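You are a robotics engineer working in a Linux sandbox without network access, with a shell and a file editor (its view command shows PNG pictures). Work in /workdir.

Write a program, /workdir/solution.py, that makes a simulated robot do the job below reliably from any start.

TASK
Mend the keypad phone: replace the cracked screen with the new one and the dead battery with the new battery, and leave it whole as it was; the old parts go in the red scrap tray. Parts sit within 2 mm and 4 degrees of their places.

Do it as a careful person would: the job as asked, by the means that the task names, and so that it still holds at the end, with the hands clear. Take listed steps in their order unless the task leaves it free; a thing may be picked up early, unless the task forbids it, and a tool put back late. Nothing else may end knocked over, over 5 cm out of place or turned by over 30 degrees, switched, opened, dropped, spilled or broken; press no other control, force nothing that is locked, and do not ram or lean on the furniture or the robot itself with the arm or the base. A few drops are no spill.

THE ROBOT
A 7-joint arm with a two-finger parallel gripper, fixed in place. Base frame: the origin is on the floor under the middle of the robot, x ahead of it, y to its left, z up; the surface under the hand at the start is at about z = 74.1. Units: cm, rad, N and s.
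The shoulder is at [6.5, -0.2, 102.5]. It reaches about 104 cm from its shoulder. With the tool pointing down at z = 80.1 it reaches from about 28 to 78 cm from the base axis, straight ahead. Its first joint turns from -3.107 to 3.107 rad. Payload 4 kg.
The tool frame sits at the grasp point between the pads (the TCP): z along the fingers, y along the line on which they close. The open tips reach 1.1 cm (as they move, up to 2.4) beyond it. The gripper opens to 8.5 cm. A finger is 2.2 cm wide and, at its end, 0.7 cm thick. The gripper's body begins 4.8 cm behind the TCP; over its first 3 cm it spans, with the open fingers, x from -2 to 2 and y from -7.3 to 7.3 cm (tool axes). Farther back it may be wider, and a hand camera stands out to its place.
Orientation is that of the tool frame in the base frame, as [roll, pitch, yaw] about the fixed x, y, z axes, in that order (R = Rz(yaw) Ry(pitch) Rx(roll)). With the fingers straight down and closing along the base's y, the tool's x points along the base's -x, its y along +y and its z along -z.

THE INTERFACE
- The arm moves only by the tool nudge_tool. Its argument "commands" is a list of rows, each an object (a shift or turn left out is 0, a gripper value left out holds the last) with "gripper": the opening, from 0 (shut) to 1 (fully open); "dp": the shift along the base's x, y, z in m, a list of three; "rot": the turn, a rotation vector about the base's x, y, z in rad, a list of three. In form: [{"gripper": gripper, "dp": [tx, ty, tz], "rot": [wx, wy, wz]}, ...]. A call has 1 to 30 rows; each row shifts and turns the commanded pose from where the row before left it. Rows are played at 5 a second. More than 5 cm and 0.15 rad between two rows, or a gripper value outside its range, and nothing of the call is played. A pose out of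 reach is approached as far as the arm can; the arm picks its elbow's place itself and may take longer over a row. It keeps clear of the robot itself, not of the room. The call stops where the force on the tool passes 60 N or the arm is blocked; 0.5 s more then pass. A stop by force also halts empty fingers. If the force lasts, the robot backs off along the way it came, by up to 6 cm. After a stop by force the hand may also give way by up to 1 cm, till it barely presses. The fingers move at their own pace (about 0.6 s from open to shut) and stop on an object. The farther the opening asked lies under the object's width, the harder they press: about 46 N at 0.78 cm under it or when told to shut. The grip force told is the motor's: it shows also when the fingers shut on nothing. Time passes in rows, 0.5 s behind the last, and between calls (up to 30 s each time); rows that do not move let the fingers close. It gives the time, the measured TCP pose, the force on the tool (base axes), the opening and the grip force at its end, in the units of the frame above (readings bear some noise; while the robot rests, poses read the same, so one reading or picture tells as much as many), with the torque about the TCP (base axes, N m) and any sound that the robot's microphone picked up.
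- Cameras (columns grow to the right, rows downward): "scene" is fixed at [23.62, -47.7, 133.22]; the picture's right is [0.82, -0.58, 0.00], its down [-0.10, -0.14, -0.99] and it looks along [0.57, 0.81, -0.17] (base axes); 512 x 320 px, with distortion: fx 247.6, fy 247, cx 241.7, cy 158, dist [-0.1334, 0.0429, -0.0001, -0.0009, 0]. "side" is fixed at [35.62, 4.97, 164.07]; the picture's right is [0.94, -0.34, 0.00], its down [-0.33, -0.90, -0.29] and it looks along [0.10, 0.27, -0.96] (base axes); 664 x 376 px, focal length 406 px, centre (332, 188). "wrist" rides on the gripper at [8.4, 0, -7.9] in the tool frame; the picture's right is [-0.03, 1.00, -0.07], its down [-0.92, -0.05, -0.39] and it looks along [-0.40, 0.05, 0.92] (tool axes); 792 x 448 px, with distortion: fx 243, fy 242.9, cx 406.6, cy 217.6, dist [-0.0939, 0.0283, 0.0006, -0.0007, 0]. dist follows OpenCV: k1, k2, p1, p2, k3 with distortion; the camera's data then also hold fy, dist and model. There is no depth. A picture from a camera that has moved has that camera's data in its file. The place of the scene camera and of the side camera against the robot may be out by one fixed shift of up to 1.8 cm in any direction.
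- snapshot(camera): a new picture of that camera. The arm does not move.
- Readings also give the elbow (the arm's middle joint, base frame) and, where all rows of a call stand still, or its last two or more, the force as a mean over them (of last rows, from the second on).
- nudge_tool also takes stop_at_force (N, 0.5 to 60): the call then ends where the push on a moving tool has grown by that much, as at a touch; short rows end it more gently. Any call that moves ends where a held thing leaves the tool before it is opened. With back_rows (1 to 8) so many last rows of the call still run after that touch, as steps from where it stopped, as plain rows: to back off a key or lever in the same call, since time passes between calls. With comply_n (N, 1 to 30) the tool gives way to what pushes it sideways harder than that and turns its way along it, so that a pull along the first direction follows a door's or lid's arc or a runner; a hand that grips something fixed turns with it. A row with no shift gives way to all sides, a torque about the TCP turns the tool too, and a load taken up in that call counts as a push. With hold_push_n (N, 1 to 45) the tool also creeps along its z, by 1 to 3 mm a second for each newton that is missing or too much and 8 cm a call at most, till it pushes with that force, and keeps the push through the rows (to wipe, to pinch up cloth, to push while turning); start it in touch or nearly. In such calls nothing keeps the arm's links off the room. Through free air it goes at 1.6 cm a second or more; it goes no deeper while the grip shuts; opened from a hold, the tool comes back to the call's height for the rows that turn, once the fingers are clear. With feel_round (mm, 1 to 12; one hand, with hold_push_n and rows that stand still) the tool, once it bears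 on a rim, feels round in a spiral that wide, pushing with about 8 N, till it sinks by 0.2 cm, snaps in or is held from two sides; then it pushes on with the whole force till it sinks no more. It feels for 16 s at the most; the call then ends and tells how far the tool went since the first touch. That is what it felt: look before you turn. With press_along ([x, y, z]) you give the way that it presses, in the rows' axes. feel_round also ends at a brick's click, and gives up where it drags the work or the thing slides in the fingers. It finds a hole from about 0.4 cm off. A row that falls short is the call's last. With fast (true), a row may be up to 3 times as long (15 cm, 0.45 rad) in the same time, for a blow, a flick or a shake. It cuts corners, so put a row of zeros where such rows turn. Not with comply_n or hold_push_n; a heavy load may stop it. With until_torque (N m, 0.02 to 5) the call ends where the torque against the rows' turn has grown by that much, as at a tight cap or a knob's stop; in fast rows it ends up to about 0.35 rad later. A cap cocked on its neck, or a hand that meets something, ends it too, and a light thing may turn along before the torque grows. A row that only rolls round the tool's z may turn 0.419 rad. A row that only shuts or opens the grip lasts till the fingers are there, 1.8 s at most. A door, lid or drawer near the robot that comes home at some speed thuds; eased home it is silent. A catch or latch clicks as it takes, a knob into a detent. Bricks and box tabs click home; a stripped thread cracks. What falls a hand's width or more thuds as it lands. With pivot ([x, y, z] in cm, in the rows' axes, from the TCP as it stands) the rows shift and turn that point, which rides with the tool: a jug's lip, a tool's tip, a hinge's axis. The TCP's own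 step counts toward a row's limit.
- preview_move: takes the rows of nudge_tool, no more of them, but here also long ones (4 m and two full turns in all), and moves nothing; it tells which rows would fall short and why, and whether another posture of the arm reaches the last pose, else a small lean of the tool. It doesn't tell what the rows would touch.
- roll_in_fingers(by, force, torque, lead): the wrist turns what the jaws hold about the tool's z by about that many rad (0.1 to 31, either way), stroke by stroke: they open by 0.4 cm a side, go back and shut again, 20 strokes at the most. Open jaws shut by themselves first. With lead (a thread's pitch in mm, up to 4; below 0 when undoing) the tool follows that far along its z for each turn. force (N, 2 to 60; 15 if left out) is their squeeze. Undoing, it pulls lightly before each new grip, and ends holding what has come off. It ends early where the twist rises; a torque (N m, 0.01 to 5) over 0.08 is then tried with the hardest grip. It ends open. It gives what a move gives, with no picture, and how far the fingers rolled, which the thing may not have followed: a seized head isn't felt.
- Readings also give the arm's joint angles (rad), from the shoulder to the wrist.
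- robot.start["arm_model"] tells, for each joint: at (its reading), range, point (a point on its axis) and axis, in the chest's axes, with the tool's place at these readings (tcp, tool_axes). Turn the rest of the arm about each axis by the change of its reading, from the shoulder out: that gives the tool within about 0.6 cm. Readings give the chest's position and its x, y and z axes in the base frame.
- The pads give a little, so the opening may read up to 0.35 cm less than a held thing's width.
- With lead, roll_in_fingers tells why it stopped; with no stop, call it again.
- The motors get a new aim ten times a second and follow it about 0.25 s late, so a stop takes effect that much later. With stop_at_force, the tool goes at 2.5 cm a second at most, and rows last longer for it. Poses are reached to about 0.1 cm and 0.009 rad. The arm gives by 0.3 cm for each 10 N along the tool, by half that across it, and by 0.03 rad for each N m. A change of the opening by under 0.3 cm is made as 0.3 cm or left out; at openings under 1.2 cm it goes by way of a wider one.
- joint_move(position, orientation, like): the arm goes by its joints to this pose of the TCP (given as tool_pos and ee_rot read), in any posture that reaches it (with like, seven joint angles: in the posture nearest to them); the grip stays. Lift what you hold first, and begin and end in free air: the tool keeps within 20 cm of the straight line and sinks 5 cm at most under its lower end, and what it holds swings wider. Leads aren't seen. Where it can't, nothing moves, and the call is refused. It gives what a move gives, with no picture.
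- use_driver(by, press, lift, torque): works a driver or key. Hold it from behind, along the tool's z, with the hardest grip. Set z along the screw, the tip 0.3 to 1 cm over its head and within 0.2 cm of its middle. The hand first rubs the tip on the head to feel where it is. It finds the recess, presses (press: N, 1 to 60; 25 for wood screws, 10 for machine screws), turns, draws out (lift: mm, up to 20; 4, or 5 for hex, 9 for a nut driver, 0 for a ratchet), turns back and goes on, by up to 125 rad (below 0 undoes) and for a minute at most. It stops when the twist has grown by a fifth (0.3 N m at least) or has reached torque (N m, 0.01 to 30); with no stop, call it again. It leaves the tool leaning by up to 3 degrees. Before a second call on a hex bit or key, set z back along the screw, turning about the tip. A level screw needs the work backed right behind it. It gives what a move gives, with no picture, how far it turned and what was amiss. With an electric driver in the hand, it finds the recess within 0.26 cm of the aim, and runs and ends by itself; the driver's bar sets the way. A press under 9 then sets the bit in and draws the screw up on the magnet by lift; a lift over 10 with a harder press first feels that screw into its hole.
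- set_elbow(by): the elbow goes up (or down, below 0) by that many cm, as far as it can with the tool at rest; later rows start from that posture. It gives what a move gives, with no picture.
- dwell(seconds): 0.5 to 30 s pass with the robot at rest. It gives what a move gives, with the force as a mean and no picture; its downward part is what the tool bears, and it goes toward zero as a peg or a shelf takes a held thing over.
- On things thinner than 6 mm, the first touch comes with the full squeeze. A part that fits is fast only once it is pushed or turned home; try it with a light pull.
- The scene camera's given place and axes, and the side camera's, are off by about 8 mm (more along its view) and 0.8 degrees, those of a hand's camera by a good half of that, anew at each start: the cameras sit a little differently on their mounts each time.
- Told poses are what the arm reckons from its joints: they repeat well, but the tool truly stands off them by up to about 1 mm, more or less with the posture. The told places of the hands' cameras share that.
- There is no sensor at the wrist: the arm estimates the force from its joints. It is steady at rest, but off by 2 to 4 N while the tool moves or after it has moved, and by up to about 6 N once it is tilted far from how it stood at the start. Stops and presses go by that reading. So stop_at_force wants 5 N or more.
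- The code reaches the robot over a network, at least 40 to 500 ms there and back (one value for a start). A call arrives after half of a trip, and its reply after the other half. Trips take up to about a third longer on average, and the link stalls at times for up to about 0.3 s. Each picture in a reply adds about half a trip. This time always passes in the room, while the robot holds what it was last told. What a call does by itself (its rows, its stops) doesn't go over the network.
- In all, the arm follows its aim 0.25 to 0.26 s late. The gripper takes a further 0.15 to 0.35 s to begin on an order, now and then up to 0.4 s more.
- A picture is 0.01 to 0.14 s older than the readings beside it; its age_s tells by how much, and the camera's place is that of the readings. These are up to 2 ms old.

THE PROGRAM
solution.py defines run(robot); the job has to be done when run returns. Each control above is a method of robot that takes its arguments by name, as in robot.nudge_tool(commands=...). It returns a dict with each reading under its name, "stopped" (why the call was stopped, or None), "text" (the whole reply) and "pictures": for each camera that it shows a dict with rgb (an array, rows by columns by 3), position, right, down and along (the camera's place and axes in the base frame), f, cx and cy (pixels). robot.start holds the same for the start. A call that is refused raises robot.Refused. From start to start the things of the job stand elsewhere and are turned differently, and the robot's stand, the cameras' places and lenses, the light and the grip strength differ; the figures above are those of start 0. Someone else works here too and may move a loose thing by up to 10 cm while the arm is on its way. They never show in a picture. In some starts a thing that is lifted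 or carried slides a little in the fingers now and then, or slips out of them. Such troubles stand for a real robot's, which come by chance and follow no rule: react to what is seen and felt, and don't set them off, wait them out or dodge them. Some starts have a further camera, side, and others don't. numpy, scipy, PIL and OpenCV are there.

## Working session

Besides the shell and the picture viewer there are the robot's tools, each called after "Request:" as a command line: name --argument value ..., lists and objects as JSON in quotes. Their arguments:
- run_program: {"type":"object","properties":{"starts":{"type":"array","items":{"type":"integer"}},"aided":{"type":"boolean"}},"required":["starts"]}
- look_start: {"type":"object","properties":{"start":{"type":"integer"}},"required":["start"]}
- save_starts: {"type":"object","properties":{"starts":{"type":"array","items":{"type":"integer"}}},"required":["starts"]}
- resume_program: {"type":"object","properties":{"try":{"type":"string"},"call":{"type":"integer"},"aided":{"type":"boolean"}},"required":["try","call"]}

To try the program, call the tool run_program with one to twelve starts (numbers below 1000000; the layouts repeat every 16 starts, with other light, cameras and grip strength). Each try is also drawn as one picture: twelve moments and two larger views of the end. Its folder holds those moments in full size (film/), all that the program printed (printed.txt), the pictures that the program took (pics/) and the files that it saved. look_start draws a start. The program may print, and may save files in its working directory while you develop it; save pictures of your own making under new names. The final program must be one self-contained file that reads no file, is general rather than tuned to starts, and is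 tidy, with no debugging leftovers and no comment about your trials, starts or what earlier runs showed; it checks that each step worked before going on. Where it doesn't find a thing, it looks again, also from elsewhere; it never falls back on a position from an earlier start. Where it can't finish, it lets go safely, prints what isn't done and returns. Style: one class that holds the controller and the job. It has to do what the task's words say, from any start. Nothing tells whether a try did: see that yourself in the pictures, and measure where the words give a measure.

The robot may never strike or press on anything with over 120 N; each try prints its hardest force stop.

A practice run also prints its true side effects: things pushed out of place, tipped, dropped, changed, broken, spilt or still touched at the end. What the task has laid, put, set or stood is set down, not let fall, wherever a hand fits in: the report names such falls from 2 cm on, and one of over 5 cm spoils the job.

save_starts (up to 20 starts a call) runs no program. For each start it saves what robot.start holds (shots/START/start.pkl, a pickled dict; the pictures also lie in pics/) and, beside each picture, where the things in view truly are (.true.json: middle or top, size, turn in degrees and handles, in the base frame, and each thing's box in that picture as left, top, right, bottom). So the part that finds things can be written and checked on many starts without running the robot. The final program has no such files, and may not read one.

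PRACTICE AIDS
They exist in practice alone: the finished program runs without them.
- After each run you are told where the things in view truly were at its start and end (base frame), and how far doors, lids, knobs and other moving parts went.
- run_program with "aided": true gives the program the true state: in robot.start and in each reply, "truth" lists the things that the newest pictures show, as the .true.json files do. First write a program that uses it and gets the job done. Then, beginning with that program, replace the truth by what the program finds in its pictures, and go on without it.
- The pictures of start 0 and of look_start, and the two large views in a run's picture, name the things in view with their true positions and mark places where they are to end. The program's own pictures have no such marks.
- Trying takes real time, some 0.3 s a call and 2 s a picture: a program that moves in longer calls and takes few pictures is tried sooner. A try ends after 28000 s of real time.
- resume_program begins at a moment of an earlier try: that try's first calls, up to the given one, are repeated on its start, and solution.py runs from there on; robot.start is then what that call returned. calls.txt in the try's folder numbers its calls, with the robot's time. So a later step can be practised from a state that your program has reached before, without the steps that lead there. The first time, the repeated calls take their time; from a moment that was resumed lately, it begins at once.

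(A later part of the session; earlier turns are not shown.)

View /workdir/tmp/m_side.png

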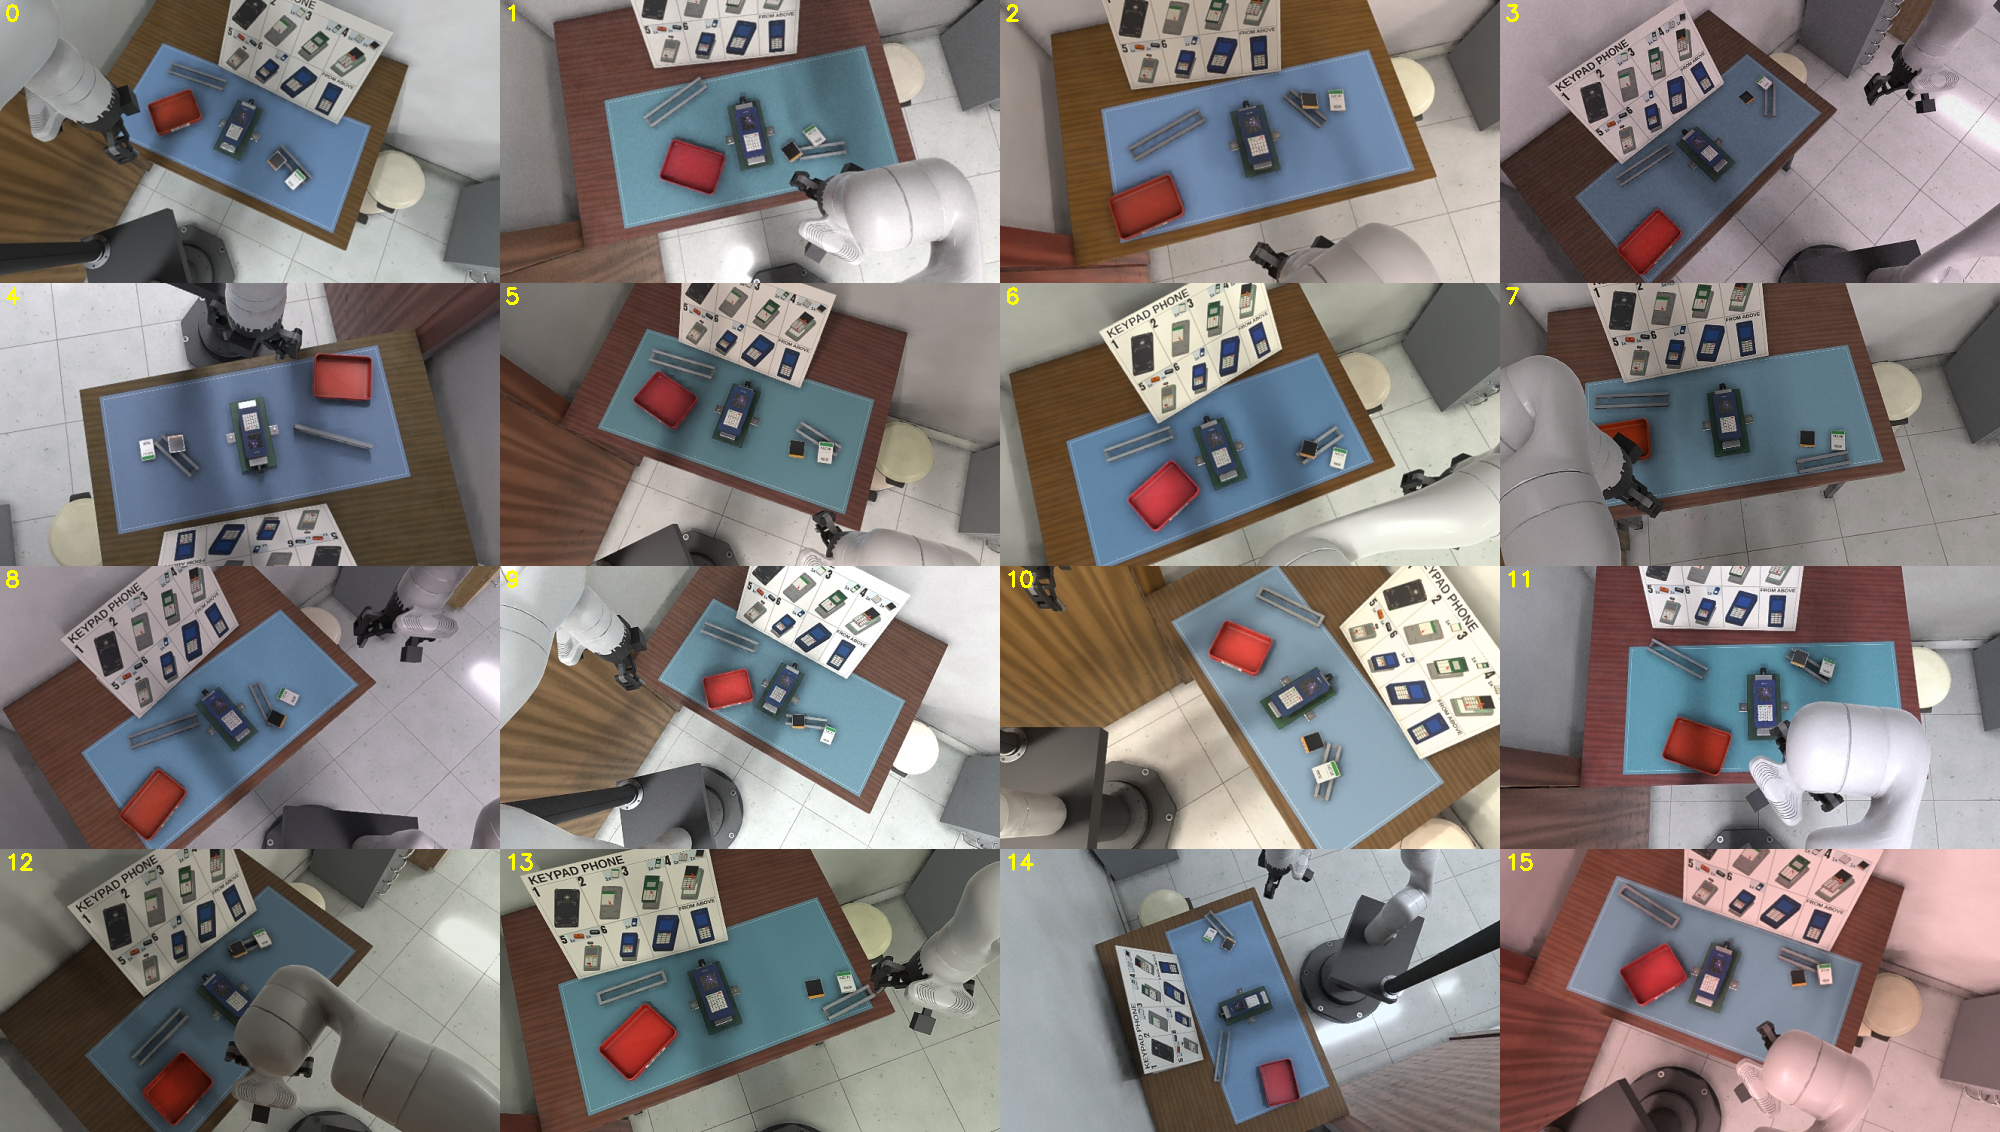

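View /workdir/tmp/m_wrist.png

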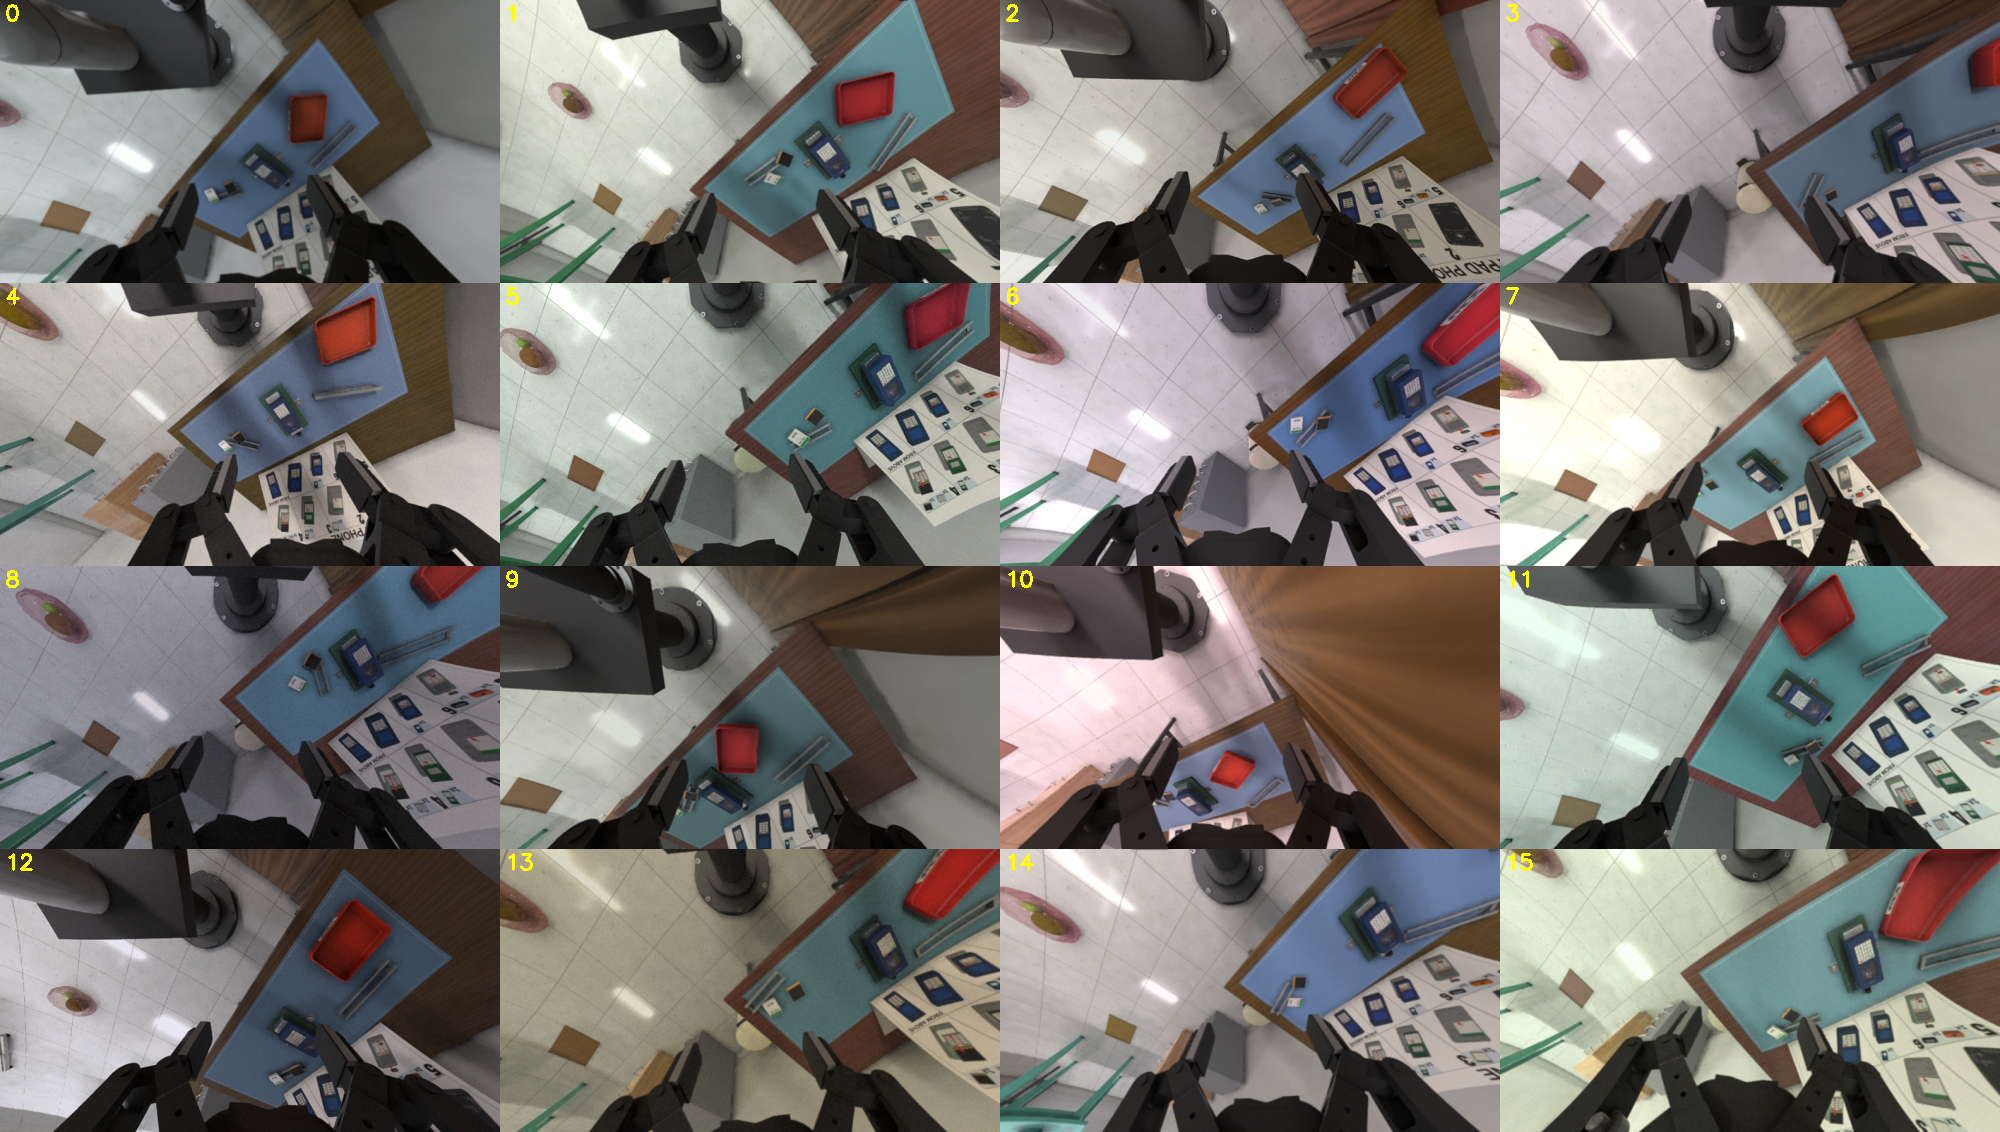

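View /workdir/tmp/a.png

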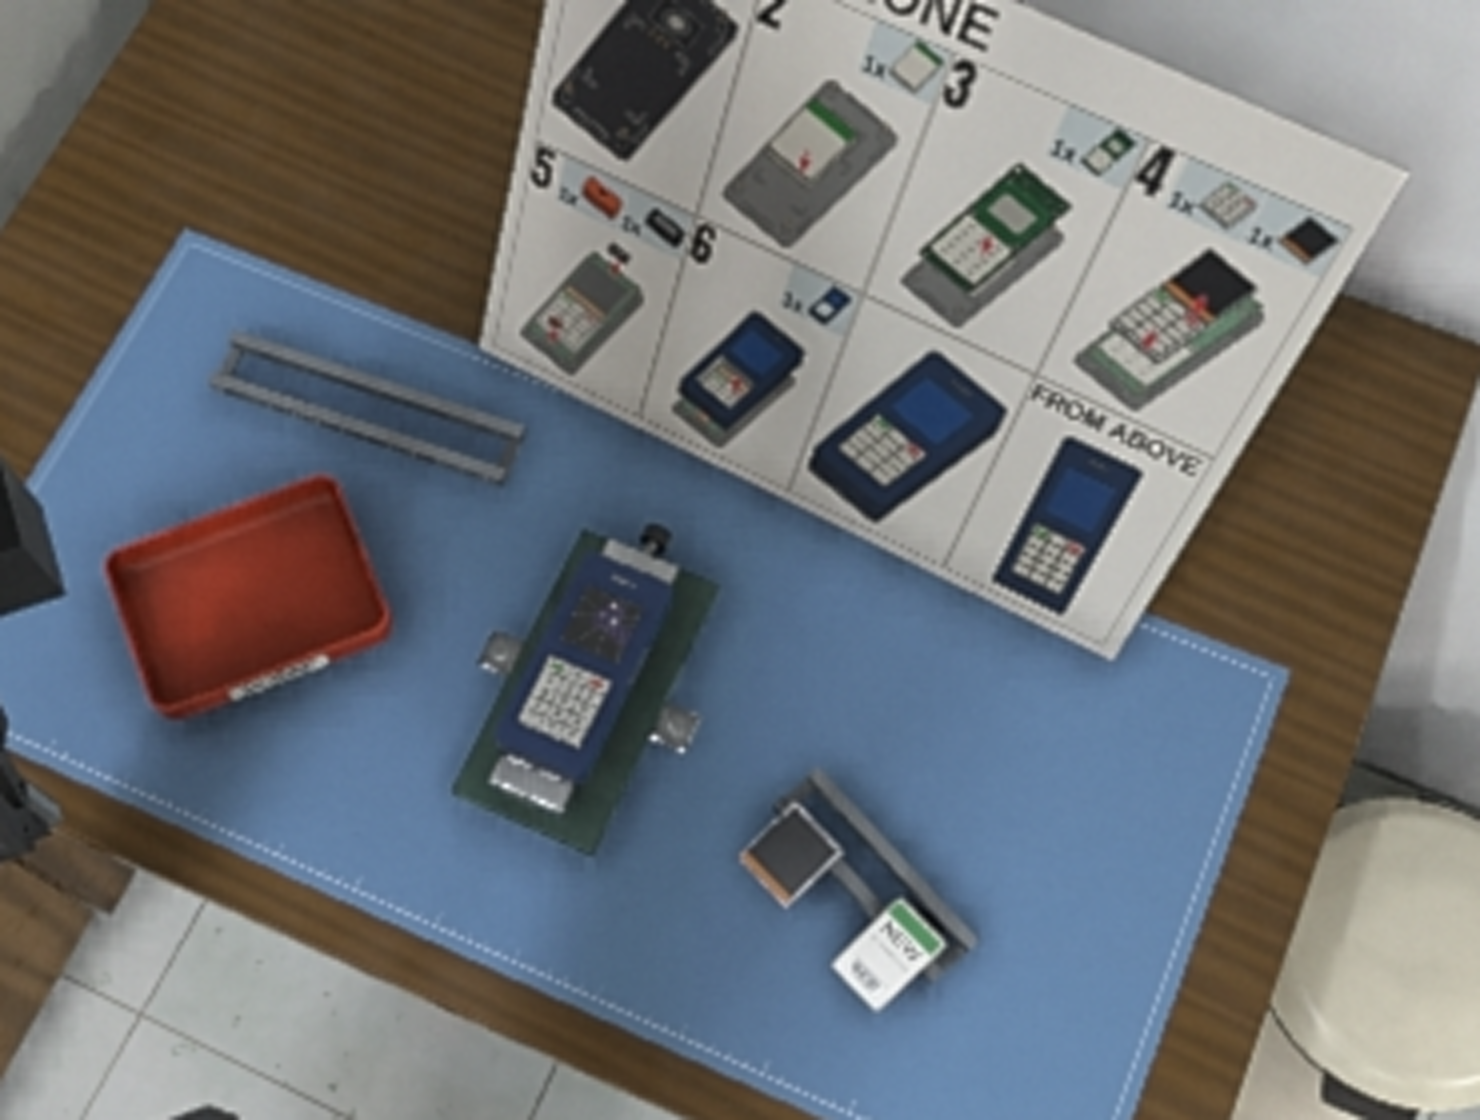

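```bash
cd /workdir; mkdir -p dev; cat > dev/base.py <<'EOF'
import numpy as np, cv2, pickle, json
from scipy.spatial.transform import Rotation as Rot

def down(yaw, lean=0.0):
    """tool axes: fingers down, tool -x pointing along heading yaw; lean tilts fingers toward heading"""
    h=np.array([np.cos(yaw),np.sin(yaw),0.]); y=np.array([-np.sin(yaw),np.cos(yaw),0.])
    R=np.column_stack([-h,y,[0,0,-1.]])
    return Rot.from_rotvec(-y*lean).as_matrix()@R

class B:
    def __init__(s,robot):
        s.r=robot; s.truth={}; s.take(robot.start); s.g=min(1,robot.start['finger_gap']/8.5); s.n=0
        s.cp=s.p.copy(); s.cR=s.R.copy()
    def take(s,o):
        s.o=o
        if 'tool_pos' in o:
            s.p=np.array(o['tool_pos'],float); s.R=Rot.from_euler('xyz',o['ee_rot']).as_matrix()
        for t in (o.get('truth') or []):
            if isinstance(t,dict) and 'name' in t: s.truth[t['name']]=t
        return o
    def say(s,tag=''):
        o=s.o; print(tag,'t',o['time_s'],'p',o['tool_pos'],'rot',o['ee_rot'],'F',o['force'],'T',o['wrist_torque'],'gap',o['finger_gap'],'ff',o['finger_force'],'stop',o['stopped'], {k:v for k,v in o.items() if 'sound' in k or 'mean' in k})
    def go(s,p=None,R=None,g=None,step=4.0,rstep=0.13,still=0,**kw):
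        p=s.p if p is None else np.array(p,float); R=s.R if R is None else R
        d=p-s.p; w=Rot.from_matrix(R@s.R.T).as_rotvec()
        n=max(1,int(np.ceil(max(np.linalg.norm(d)/step,np.linalg.norm(w)/rstep))))
        rows=[{'dp':list(d/n/100),'rot':list(w/n)} for _ in range(n)]+[{} for _ in range(still)]
        if g is not None: rows[0]['gripper']=float(g/8.5)
        for i in range(0,len(rows),30):
            o=s.take(s.r.nudge_tool(commands=rows[i:i+30],**kw))
            if o['stopped']: break
        return o
    def grip(s,g):
        return s.take(s.r.nudge_tool(commands=[{'gripper':float(min(1,g/8.5))}]))
    def snap(s,name,cam='wrist'):
        o=s.r.snapshot(camera=cam)
        for t in (o.get('truth') or []):
            if isinstance(t,dict) and 'name' in t: s.truth[t['name']]=t
        pic=o['pictures'][cam]
        pickle.dump(dict(pic=pic,truth=o.get('truth'),p=s.p,R=s.R),open(f'{name}.pkl','wb'))
        return o
EOF
cat dev/base.py > solution.py; cat >> solution.py <<'EOF'
def run(robot):
    b=B(robot)
    print(robot.start.get('truth'))
    c=b.truth['front cover']; C=np.array(c['centre']); yaw=np.radians(c['yaw']+90)
    h=np.array([np.cos(yaw),np.sin(yaw),0]); l=np.array([-h[1],h[0],0]); Z=np.array([0,0,1.])
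    o=b.go(C+Z*20,down(yaw)); print(o['text']); print(o.keys(), o['pictures'].keys())
    o=b.snap('a0'); print(o['text']); print(o.keys())
    b.go(C+Z*12+h*8,down(yaw,0.6)); b.say(); b.snap('a1')
    b.go(C+Z*4+h*3,down(yaw)); b.say(); b.snap('a2')
    b.go(C+Z*4+h*5,down(yaw,-0.4)); b.say(); b.snap('a3')
    b.go(C+Z*4,down(yaw+np.pi/2)); b.say(); b.snap('a4')
    b.go(C+Z*3-l*2,down(yaw+np.pi/2,0.4)); b.say(); b.snap('a5')
    b.go(C+Z*6,down(yaw)); 
    b.go(C+Z*3-h*6,down(yaw,0.4)); b.say(); b.snap('a6')
    b.go(C+Z*20,down(yaw)); b.say()
    print(b.truth)
EOF
```

```text
(no output)
```

Request:
run_program --starts '[0]' --aided true

```text
start 0: the program ran to its end; ended at 20 s after 16 calls; force stops 0; side effects: none; picture: runs/002_start0/film.png
truly, at the start (base frame, cm): new battery middle [53.8, 16.5, 75.3], turned -67.0 degrees; new screen middle [50.8, 23.7, 75.0], turned -68.0 degrees; keypad middle [41.6, 35.1, 78.9], turned -44.0 degrees; front cover middle [43.4, 37.0, 78.4], turned -44.0 degrees; cracked screen middle [44.9, 38.6, 78.7], turned -44.0 degrees; scrap tray top [26.5, 48.9, 74.5], turned 3.0 degrees; red scrap tray middle [26.5, 48.9, 75.3], turned 3.0 degrees
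truly, at the end (base frame, cm): new battery middle [53.8, 16.5, 75.3], turned -67.0 degrees; new screen middle [50.8, 23.7, 75.0], turned -68.0 degrees; keypad middle [41.6, 35.1, 78.9], turned -44.0 degrees; front cover middle [43.4, 37.0, 78.4], turned -44.0 degrees; cracked screen middle [44.9, 38.6, 78.7], turned -44.0 degrees; scrap tray top [26.5, 48.9, 74.5], turned 3.0 degrees; leaflet middle [66.0, 50.9, 87.7], turned -49.0 degrees; spares rest middle [54.9, 21.2, 74.6], turned -69.0 degrees; red scrap tray middle [26.5, 48.9, 75.3], turned 3.0 degrees; parts rest middle [36.6, 59.0, 74.6], turned -40.0 degrees
 about the tool's z of", 'chest position', 'chest axes', 'truth', 'pictures']) dict_keys([])
taken
dict_keys(['stopped', 'text', 'taken', 'truth', 'pictures'])
 t 4.4 p [48.94, 42.71, 90.45] rot [-3.14, 0.599, -2.337] F [-1.5, -2.1, 0.2] T [0.16, -0.2, 0.1] gap 8.53 ff 0.0 stop None {}
 t 6.6 p [45.48, 39.14, 82.35] rot [-3.138, -0.004, -2.339] F [-0.6, -1.6, 0.5] T [0.19, 0.0, -0.03] gap 8.53 ff 0.2 stop None {}
 t 8.6 p [46.87, 40.66, 82.41] rot [3.138, -0.395, -2.339] F [-1.4, -1.5, 1.0] T [0.21, -0.09, -0.08] gap 8.53 ff 0.0 stop None {}
 t 11.3 p [45.49, 39.13, 82.35] rot [3.063, -0.253, -1.749] F [0.4, 0.4, 0.6] T [-0.02, 0.1, -0.12] gap 8.53 ff 0.0 stop None {}
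 t 12.7 p [45.47, 39.06, 82.45] rot [3.068, -0.245, -1.749] F [0.1, -1.3, 1.7] T [0.22, 0.05, 0.01] gap 8.53 ff 0.1 stop None {}
 t 16.6 p [39.23, 32.68, 81.44] rot [3.138, 0.406, -2.341] F [-0.7, -0.4, 2.1] T [-0.16, -0.03, -0.18] gap 8.53 ff 0.2 stop None {}
 t 19.4 p [43.41, 37.0, 98.31] rot [-3.14, -0.003, -2.335] F [-1.5, -2.5, 1.0] T [0.23, -0.18, -0.04] gap 8.53 ff 0.2 stop None {}
{'new battery': {'name': 'new battery', 'centre': [53.8, 16.5, 75.3], 'size': [3.5, 5.3, 0.8], 'yaw': -67.0, 'tilt': 17, 'foot_top_z': [74.1, 76.4]}, 'new screen': {'name': 'new screen', 'centre': [50.8, 23.7, 75.0], 'size': [3.9, 4.5, 0.4], 'yaw': -68.0, 'tilt': 17, 'foot_top_z': [74.1, 75.9]}, 'keypad': {'name': 'keypad', 'centre': [41.6, 35.1, 78.9], 'size': [4.1, 4.6, 0.9], 'yaw': -44.0, 'tilt': 0, 'foot_top_z': [78.5, 79.3]}, 'front cover': {'name': 'front cover', 'centre': [43.4, 37.0, 78.4], 'size': [5.5, 12.5, 1.7], 'yaw': -44.0, 'tilt': 0, 'foot_top_z': [77.5, 79.2]}, 'cracked screen': {'name': 'cracked screen', 'centre': [44.9, 38.6, 78.7], 'size': [3.9, 4.5, 0.4], 'yaw': -44.0, 'tilt': 0, 'foot_top_z': [78.5, 78.9]}, 'scrap tray': {'name': 'scrap tray', 'top': [26.5, 48.9, 74.5], 'size': [13.9, 10.3], 'yaw': 3.0}, 'red scrap tray': {'name': 'red scrap tray', 'centre': [26.5, 48.9, 75.3], 'size': [14.5, 10.9, 2.4], 'yaw': 3.0, 'tilt': 0, 'foot_top_z': [74.1, 76.5]}, 'leaflet': {'name': 'leaflet', 'centre': [66.0, 50.9, 87.7], 'size': [43.0, 19.7, 27.2], 'yaw': -49.0, 'tilt': 0, 'foot_top_z': [74.1, 101.3]}, 'spares rest': {'name': 'spares rest', 'centre': [54.9, 21.2, 74.6], 'size': [13.3, 3.5, 1.0], 'yaw': -69.0, 'tilt': 0, 'foot_top_z': [74.1, 75.1]}, 'parts rest': {'name': 'parts rest', 'centre': [36.6, 59.0, 74.6], 'size': [19.6, 3.9, 1.1], 'yaw': -40.0, 'tilt': 0, 'foot_top_z':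 [74.1, 75.2]}}
```

```bash
cd /workdir; ls -R runs/002_start0; head -c 3500 runs/002_start0/printed.txt; cat runs/002_start0/calls.txt | cut -c1-300
```

```text
runs/002_start0:
a0.pkl
a1.pkl
a2.pkl
a3.pkl
a4.pkl
a5.pkl
a6.pkl
calls.txt
film
film.png
pics
printed.txt
solution.py

runs/002_start0/film:
00_0s.png
01_0s.png
02_7s.png
03_7s.png
04_7s.png
05_13s.png
06_13s.png
07_19s.png
08_19s.png
09_19s.png
10_20s.png
11_20s.png

runs/002_start0/pics:
000_scene.json
000_scene.png
000_side.json
000_side.png
000_wrist.json
000_wrist.png
002_wrist.json
002_wrist.png
004_wrist.json
004_wrist.png
007_wrist.json
007_wrist.png
009_wrist.json
009_wrist.png
011_wrist.json
011_wrist.png
014_wrist.json
014_wrist.png
017_wrist.json
017_wrist.png
[{'name': 'new battery', 'centre': [53.8, 16.5, 75.3], 'size': [3.5, 5.3, 0.8], 'yaw': -67.0, 'tilt': 17, 'foot_top_z': [74.1, 76.4]}, {'name': 'new screen', 'centre': [50.8, 23.7, 75.0], 'size': [3.9, 4.5, 0.4], 'yaw': -68.0, 'tilt': 17, 'foot_top_z': [74.1, 75.9]}, {'name': 'keypad', 'centre': [41.6, 35.1, 78.9], 'size': [4.1, 4.6, 0.9], 'yaw': -44.0, 'tilt': 0, 'foot_top_z': [78.5, 79.3]}, {'name': 'front cover', 'centre': [43.4, 37.0, 78.4], 'size': [5.5, 12.5, 1.7], 'yaw': -44.0, 'tilt': 0, 'foot_top_z': [77.5, 79.2]}, {'name': 'cracked screen', 'centre': [44.9, 38.6, 78.7], 'size': [3.9, 4.5, 0.4], 'yaw': -44.0, 'tilt': 0, 'foot_top_z': [78.5, 78.9]}, {'name': 'scrap tray', 'top': [26.5, 48.9, 74.5], 'size': [13.9, 10.3], 'yaw': 3.0}, {'name': 'red scrap tray', 'centre': [26.5, 48.9, 75.3], 'size': [14.5, 10.9, 2.4], 'yaw': 3.0, 'tilt': 0, 'foot_top_z': [74.1, 76.5]}]
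time_s: 2.2
tool_pos: [43.42, 37.03, 98.35]
ee_rot: [3.138, 0.0, -2.337]
force: [1.1, -0.4, 0.9]
wrist_torque: [-0.04, 0.15, -0.03]
finger_gap: 8.53
finger_force: 0.0
joint angles: [0.635, 0.579, -0.25, 1.283, 0.138, 1.297, 3.063]
elbow: [24.78, 13.11, 137.79]
joints allow a turn about the tool's z of: [6.283, -0.524]
chest position: [-0.0, -0.02, 102.47]
chest axes: [[1.0, 0.0, 0.0], [0.0, 1.0, 0.0], [0.0, 0.0, 1.0]]
dict_keys(['stopped', 'text', 'time_s', 'tool_pos', 'ee_rot', 'force', 'wrist_torque', 'finger_gap', 'finger_force', 'joint angles', 'elbow', "joints allow a turn about the tool's z of", 'chest position', 'chest axes', 'truth', 'pictures']) dict_keys([])
taken
dict_keys(['stopped', 'text', 'taken', 'truth', 'pictures'])
 t 4.4 p [48.94, 42.71, 90.45] rot [-3.14, 0.599, -2.337] F [-1.5, -2.1, 0.2] T [0.16, -0.2, 0.1] gap 8.53 ff 0.0 stop None {}
 t 6.6 p [45.48, 39.14, 82.35] rot [-3.138, -0.004, -2.339] F [-0.6, -1.6, 0.5] T [0.19, 0.0, -0.03] gap 8.53 ff 0.2 stop None {}
 t 8.6 p [46.87, 40.66, 82.41] rot [3.138, -0.395, -2.339] F [-1.4, -1.5, 1.0] T [0.21, -0.09, -0.08] gap 8.53 ff 0.0 stop None {}
 t 11.3 p [45.49, 39.13, 82.35] rot [3.063, -0.253, -1.749] F [0.4, 0.4, 0.6] T [-0.02, 0.1, -0.12] gap 8.53 ff 0.0 stop None {}
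 t 12.7 p [45.47, 39.06, 82.45] rot [3.068, -0.245, -1.749] F [0.1, -1.3, 1.7] T [0.22, 0.05, 0.01] gap 8.53 ff 0.1 stop None {}
 t 16.6 p [39.23, 32.68, 81.44] rot [3.138, 0.406, -2.341] F [-0.7, -0.4, 2.1] T [-0.16, -0.03, -0.18] gap 8.53 ff 0.2 stop None {}
 t 19.4 p [43.41, 37.0, 98.31] rot [-3.14, -0.003, -2.335] F [-1.5, -2.5, 1.0] T [0.23, -0.18, -0.04] gap 8.53 ff 0.2 stop None {}
{'new battery': {'name': 'new battery', 'centre': [53.8, 16.5, 75.3], 'size': [3.5, 5.3, 0.8], 'yaw': -67.0, 'tilt': 17, 'foot_top_z': [74.1, 76.4]}, 'new screen': {'name': 'new screen', 'centre': [50.8, 23.7, 75.0], 'size': [3.9, 4.5, 0.4], 'yaw': -68.0, 'tilt': 17, 'foot_top_z': [74.1, 75.9]}, 'keypad': {'name': 'keypad', 'centre': [41.6, 35.1, 78.9], 'size': [4.1, 4.6, 0.9], 'yaw': -44.0, 'tilt': 0, 'foot_top_z': [78.5, 79.3]}, 'front cover': {'name': 'front cover', 'centre': [43.4, 37.0, 78.4], 'size': [5.5, 12.5, 1.7], 'yaw': -44.0, 'tilt': 0, 'foot_top_z': [77.5, 79.2]}, 'cracked screen': {'name': 'cracked screen', 'centre': [44.9, 38.6, 78.7], 'size': [3.9, 4.5, 0.4], 'yaw': -44.0, 'tilt': 0, 'foot_top_z': [78.5, 78.9]}, 'scrap tray': {'name': 'scrap tray', 'top': [26.5, 48.9, 74.5], 'size': [13.9, 10.3], 'yaw': 3.0}, 'red scrap tray': {'name': 'red scrap tray', 'centre': [26.5, 48.9, 75.3], 'size': [14.5, 10.9, 2.4], 'yaw': 3.0, 'tilt': 01 2.2 s nudge_tool
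2 2.4 s snapshot
3 4.4 s nudge_tool
4 4.7 s snapshot
5 6.6 s nudge_tool
6 6.8 s snapshot
7 8.6 s nudge_tool
8 8.8 s snapshot
9 11.3 s nudge_tool
10 11.6 s snapshot
11 12.7 s nudge_tool
12 12.9 s snapshot
13 15.0 s nudge_tool
14 16.6 s nudge_tool
15 16.8 s snapshot
16 19.4 s nudge_tool
```

View /workdir/runs/002_start0/film.png

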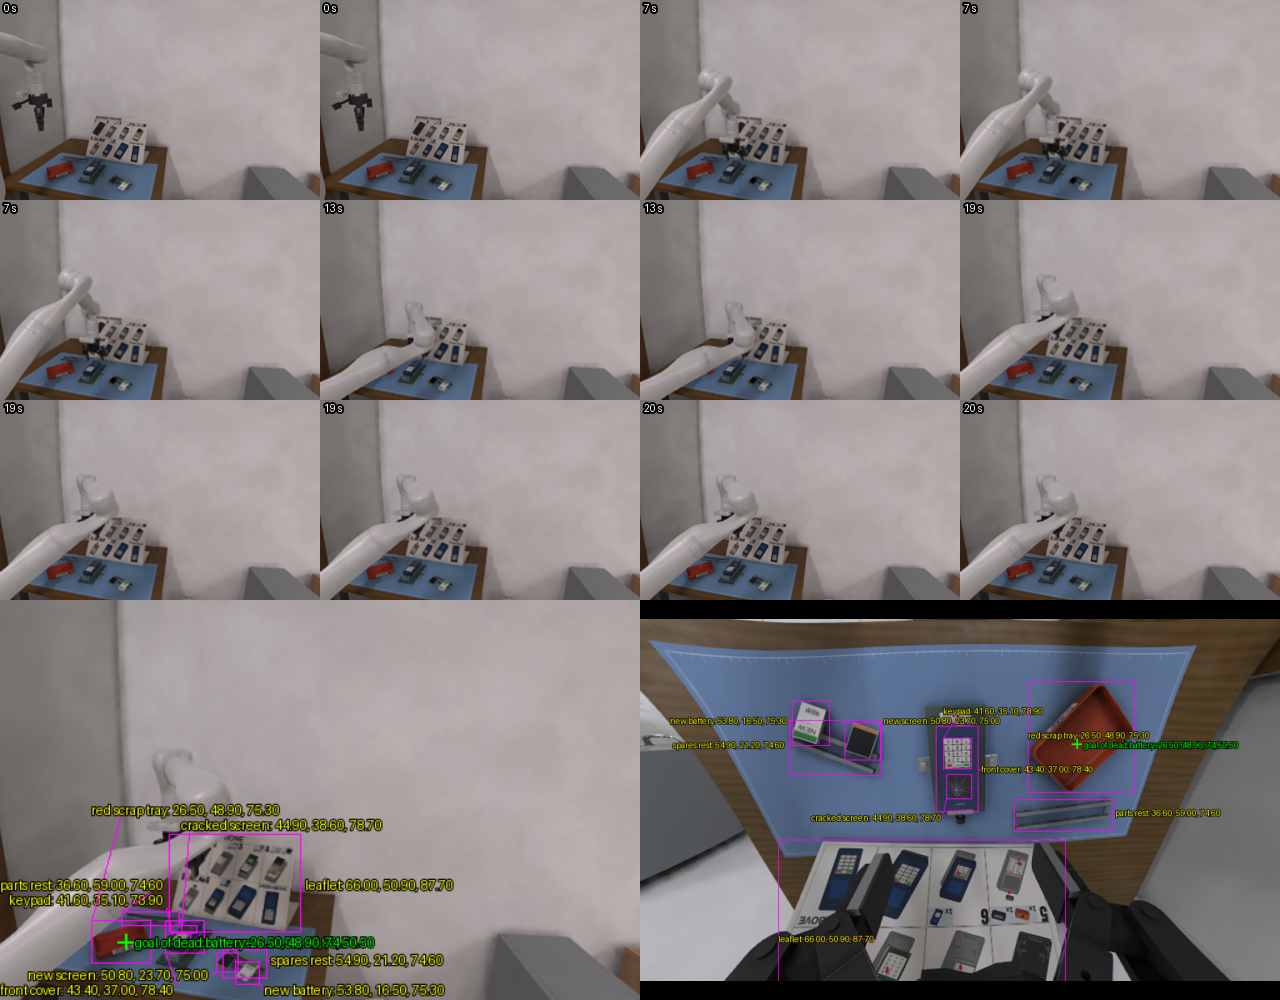

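```bash
cd /workdir; cat > dev/mont.py <<'EOF'
import sys,cv2,numpy as np,pickle,os
out=sys.argv[1]; cols=int(sys.argv[2]); sc=float(sys.argv[3]); fs=sys.argv[4:]
crop=os.environ.get('CROP')
ims=[]
for f in fs:
    im=pickle.load(open(f,'rb'))['pic']['rgb'][:,:,::-1] if f.endswith('pkl') else cv2.imread(f)
    if crop:
        x0,y0,x1,y1=map(int,crop.split(',')); im=im[y0:y1,x0:x1]
    if os.environ.get('FLIP'): im=im[::-1,::-1]
    im=cv2.resize(im,None,fx=sc,fy=sc,interpolation=cv2.INTER_CUBIC if sc>=1 else cv2.INTER_AREA).copy()
    if os.environ.get('GAM'): im=(255*(im/255.)**float(os.environ['GAM'])).astype(np.uint8)
    cv2.putText(im,'/'.join(f.replace('pics/','').split('/')[-2:])[:-4],(5,15),0,0.5,(0,255,255),1)
    ims.append(im)
H=max(i.shape[0] for i in ims);W=max(i.shape[1] for i in ims)
ims=[np.pad(i,((0,H-i.shape[0]),(0,W-i.shape[1]),(0,0))) for i in ims]
while len(ims)%cols: ims.append(np.zeros_like(ims[0]))
cv2.imwrite(out,np.vstack([np.hstack(ims[i:i+cols]) for i in range(0,len(ims),cols)]))
EOF
R=runs/002_start0; FLIP=1 python3 dev/mont.py tmp/a.png 1 2.4 $R/a1.pkl;  GAM=0.7 FLIP=1 python3 dev/mont.py tmp/b.png 2 1.25 $R/a2.pkl $R/a3.pkl $R/a4.pkl $R/a6.pkl
```

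```text
(no output)
```

View /workdir/tmp/a.png

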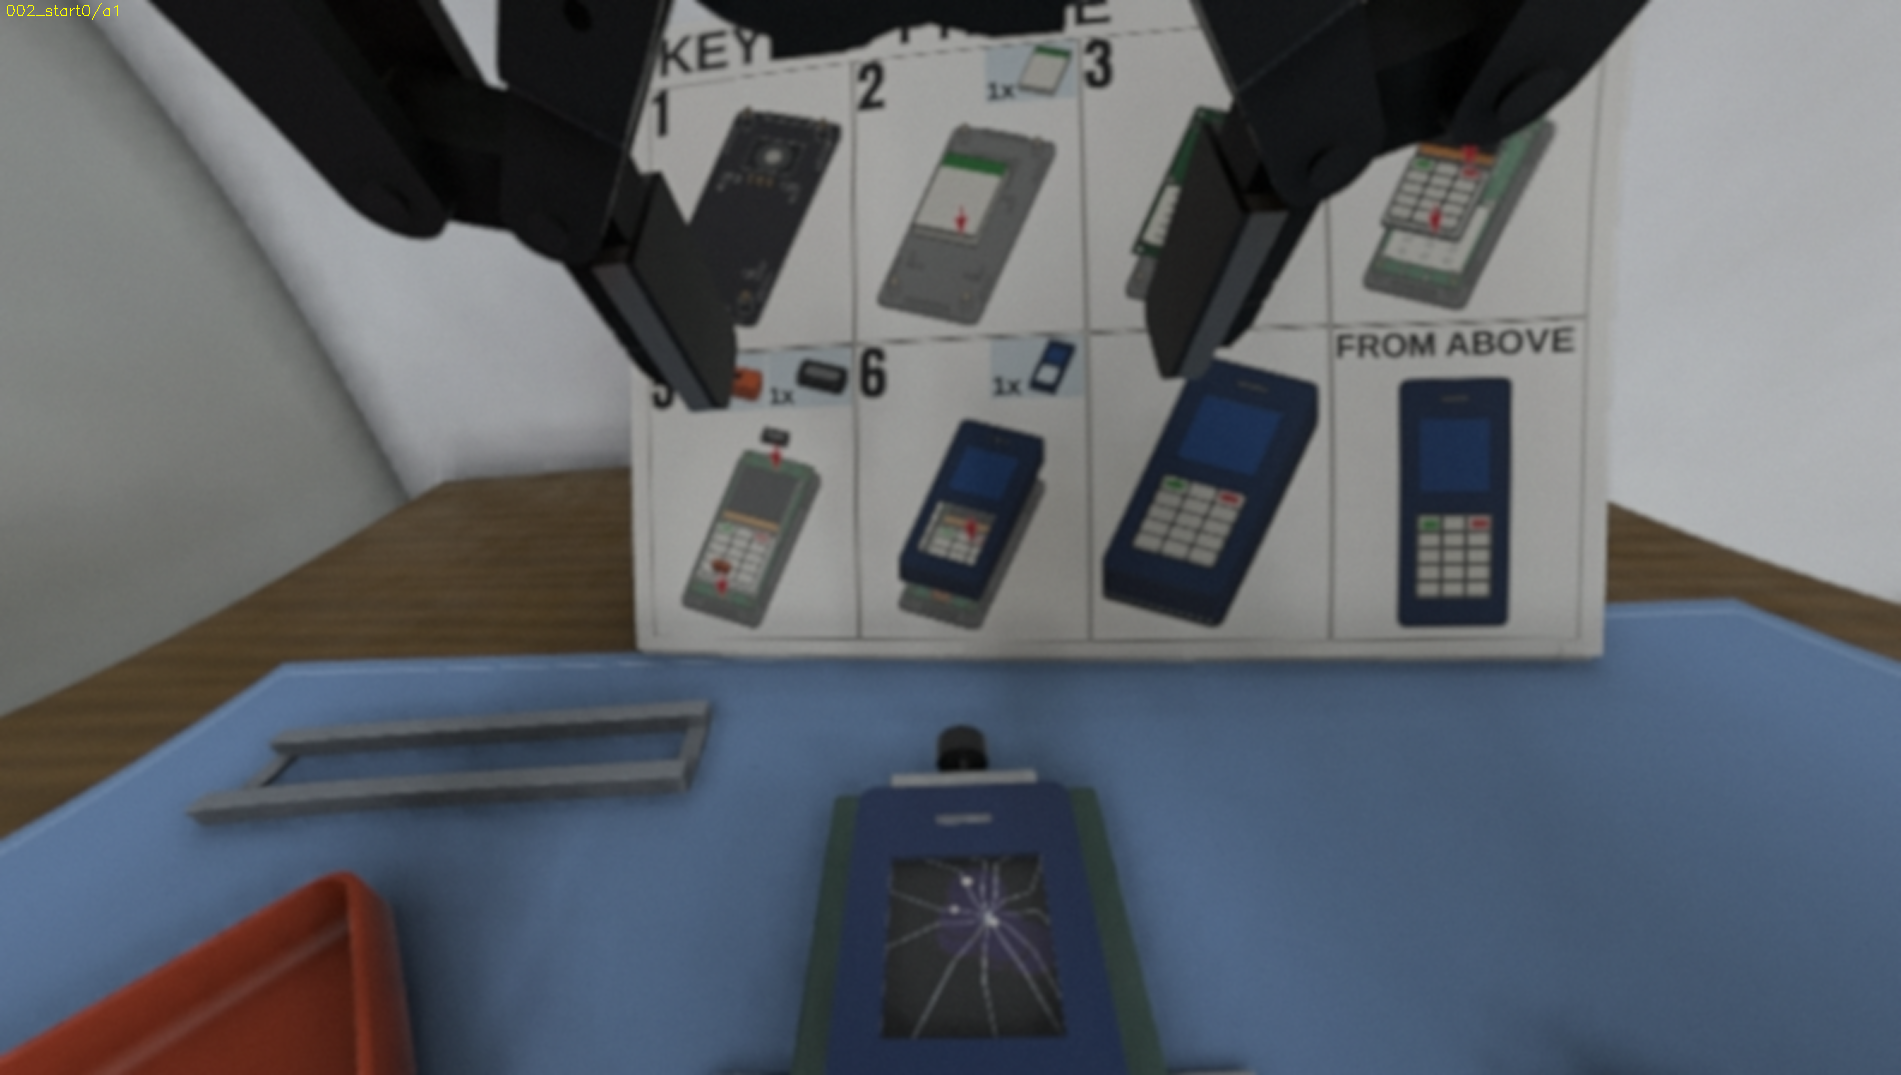

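View /workdir/tmp/b.png

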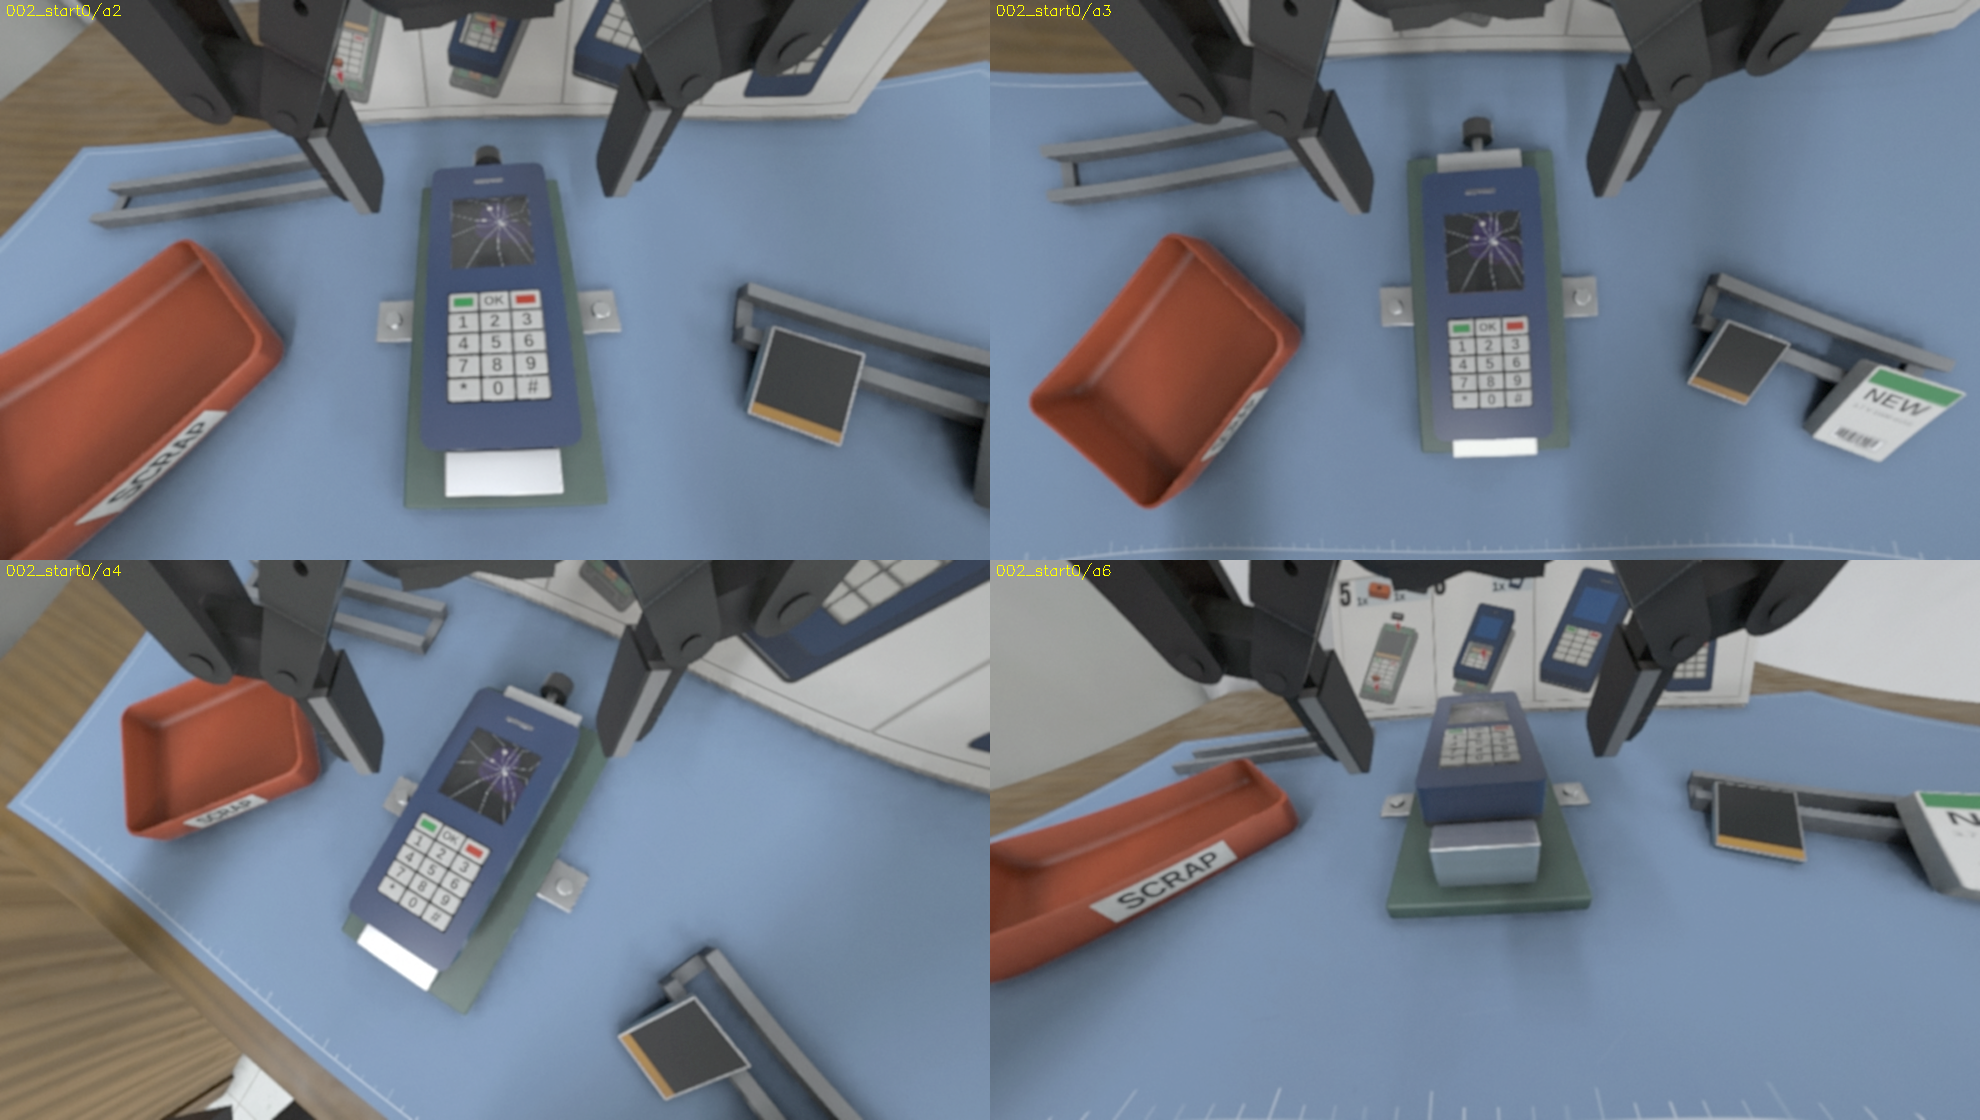

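Request:
save_starts --starts '[16,17,18,19,20,21,22,23,24,25,26,27,28,29,30,31,32,48,1004,500011]'

```text
shots/16: start.pkl, pics/000_scene.true.json, pics/000_wrist.true.json, pics/000_side.true.json
shots/17: start.pkl, pics/000_scene.true.json, pics/000_wrist.true.json, pics/000_side.true.json
shots/18: start.pkl, pics/000_scene.true.json, pics/000_wrist.true.json, pics/000_side.true.json
shots/19: start.pkl, pics/000_scene.true.json, pics/000_wrist.true.json, pics/000_side.true.json
shots/20: start.pkl, pics/000_scene.true.json, pics/000_wrist.true.json, pics/000_side.true.json
shots/21: start.pkl, pics/000_scene.true.json, pics/000_wrist.true.json, pics/000_side.true.json
shots/22: start.pkl, pics/000_scene.true.json, pics/000_wrist.true.json, pics/000_side.true.json
shots/23: start.pkl, pics/000_scene.true.json, pics/000_wrist.true.json, pics/000_side.true.json
shots/24: start.pkl, pics/000_scene.true.json, pics/000_wrist.true.json, pics/000_side.true.json
shots/25: start.pkl, pics/000_scene.true.json, pics/000_wrist.true.json, pics/000_side.true.json
shots/26: start.pkl, pics/000_scene.true.json, pics/000_wrist.true.json, pics/000_side.true.json
shots/27: start.pkl, pics/000_scene.true.json, pics/000_wrist.true.json, pics/000_side.true.json
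shots/28: start.pkl, pics/000_scene.true.json, pics/000_wrist.true.json, pics/000_side.true.json
shots/29: start.pkl, pics/000_scene.true.json, pics/000_wrist.true.json, pics/000_side.true.json
shots/30: start.pkl, pics/000_scene.true.json, pics/000_wrist.true.json, pics/000_side.true.json
shots/31: start.pkl, pics/000_scene.true.json, pics/000_wrist.true.json, pics/000_side.true.json
shots/32: start.pkl, pics/000_scene.true.json, pics/000_wrist.true.json, pics/000_side.true.json
shots/48: start.pkl, pics/000_scene.true.json, pics/000_wrist.true.json, pics/000_side.true.json
shots/1004: start.pkl, pics/000_scene.true.json, pics/000_wrist.true.json, pics/000_side.true.json
shots/500011: start.pkl, pics/000_scene.true.json, pics/000_wrist.true.json, pics/000_side.true.json
```

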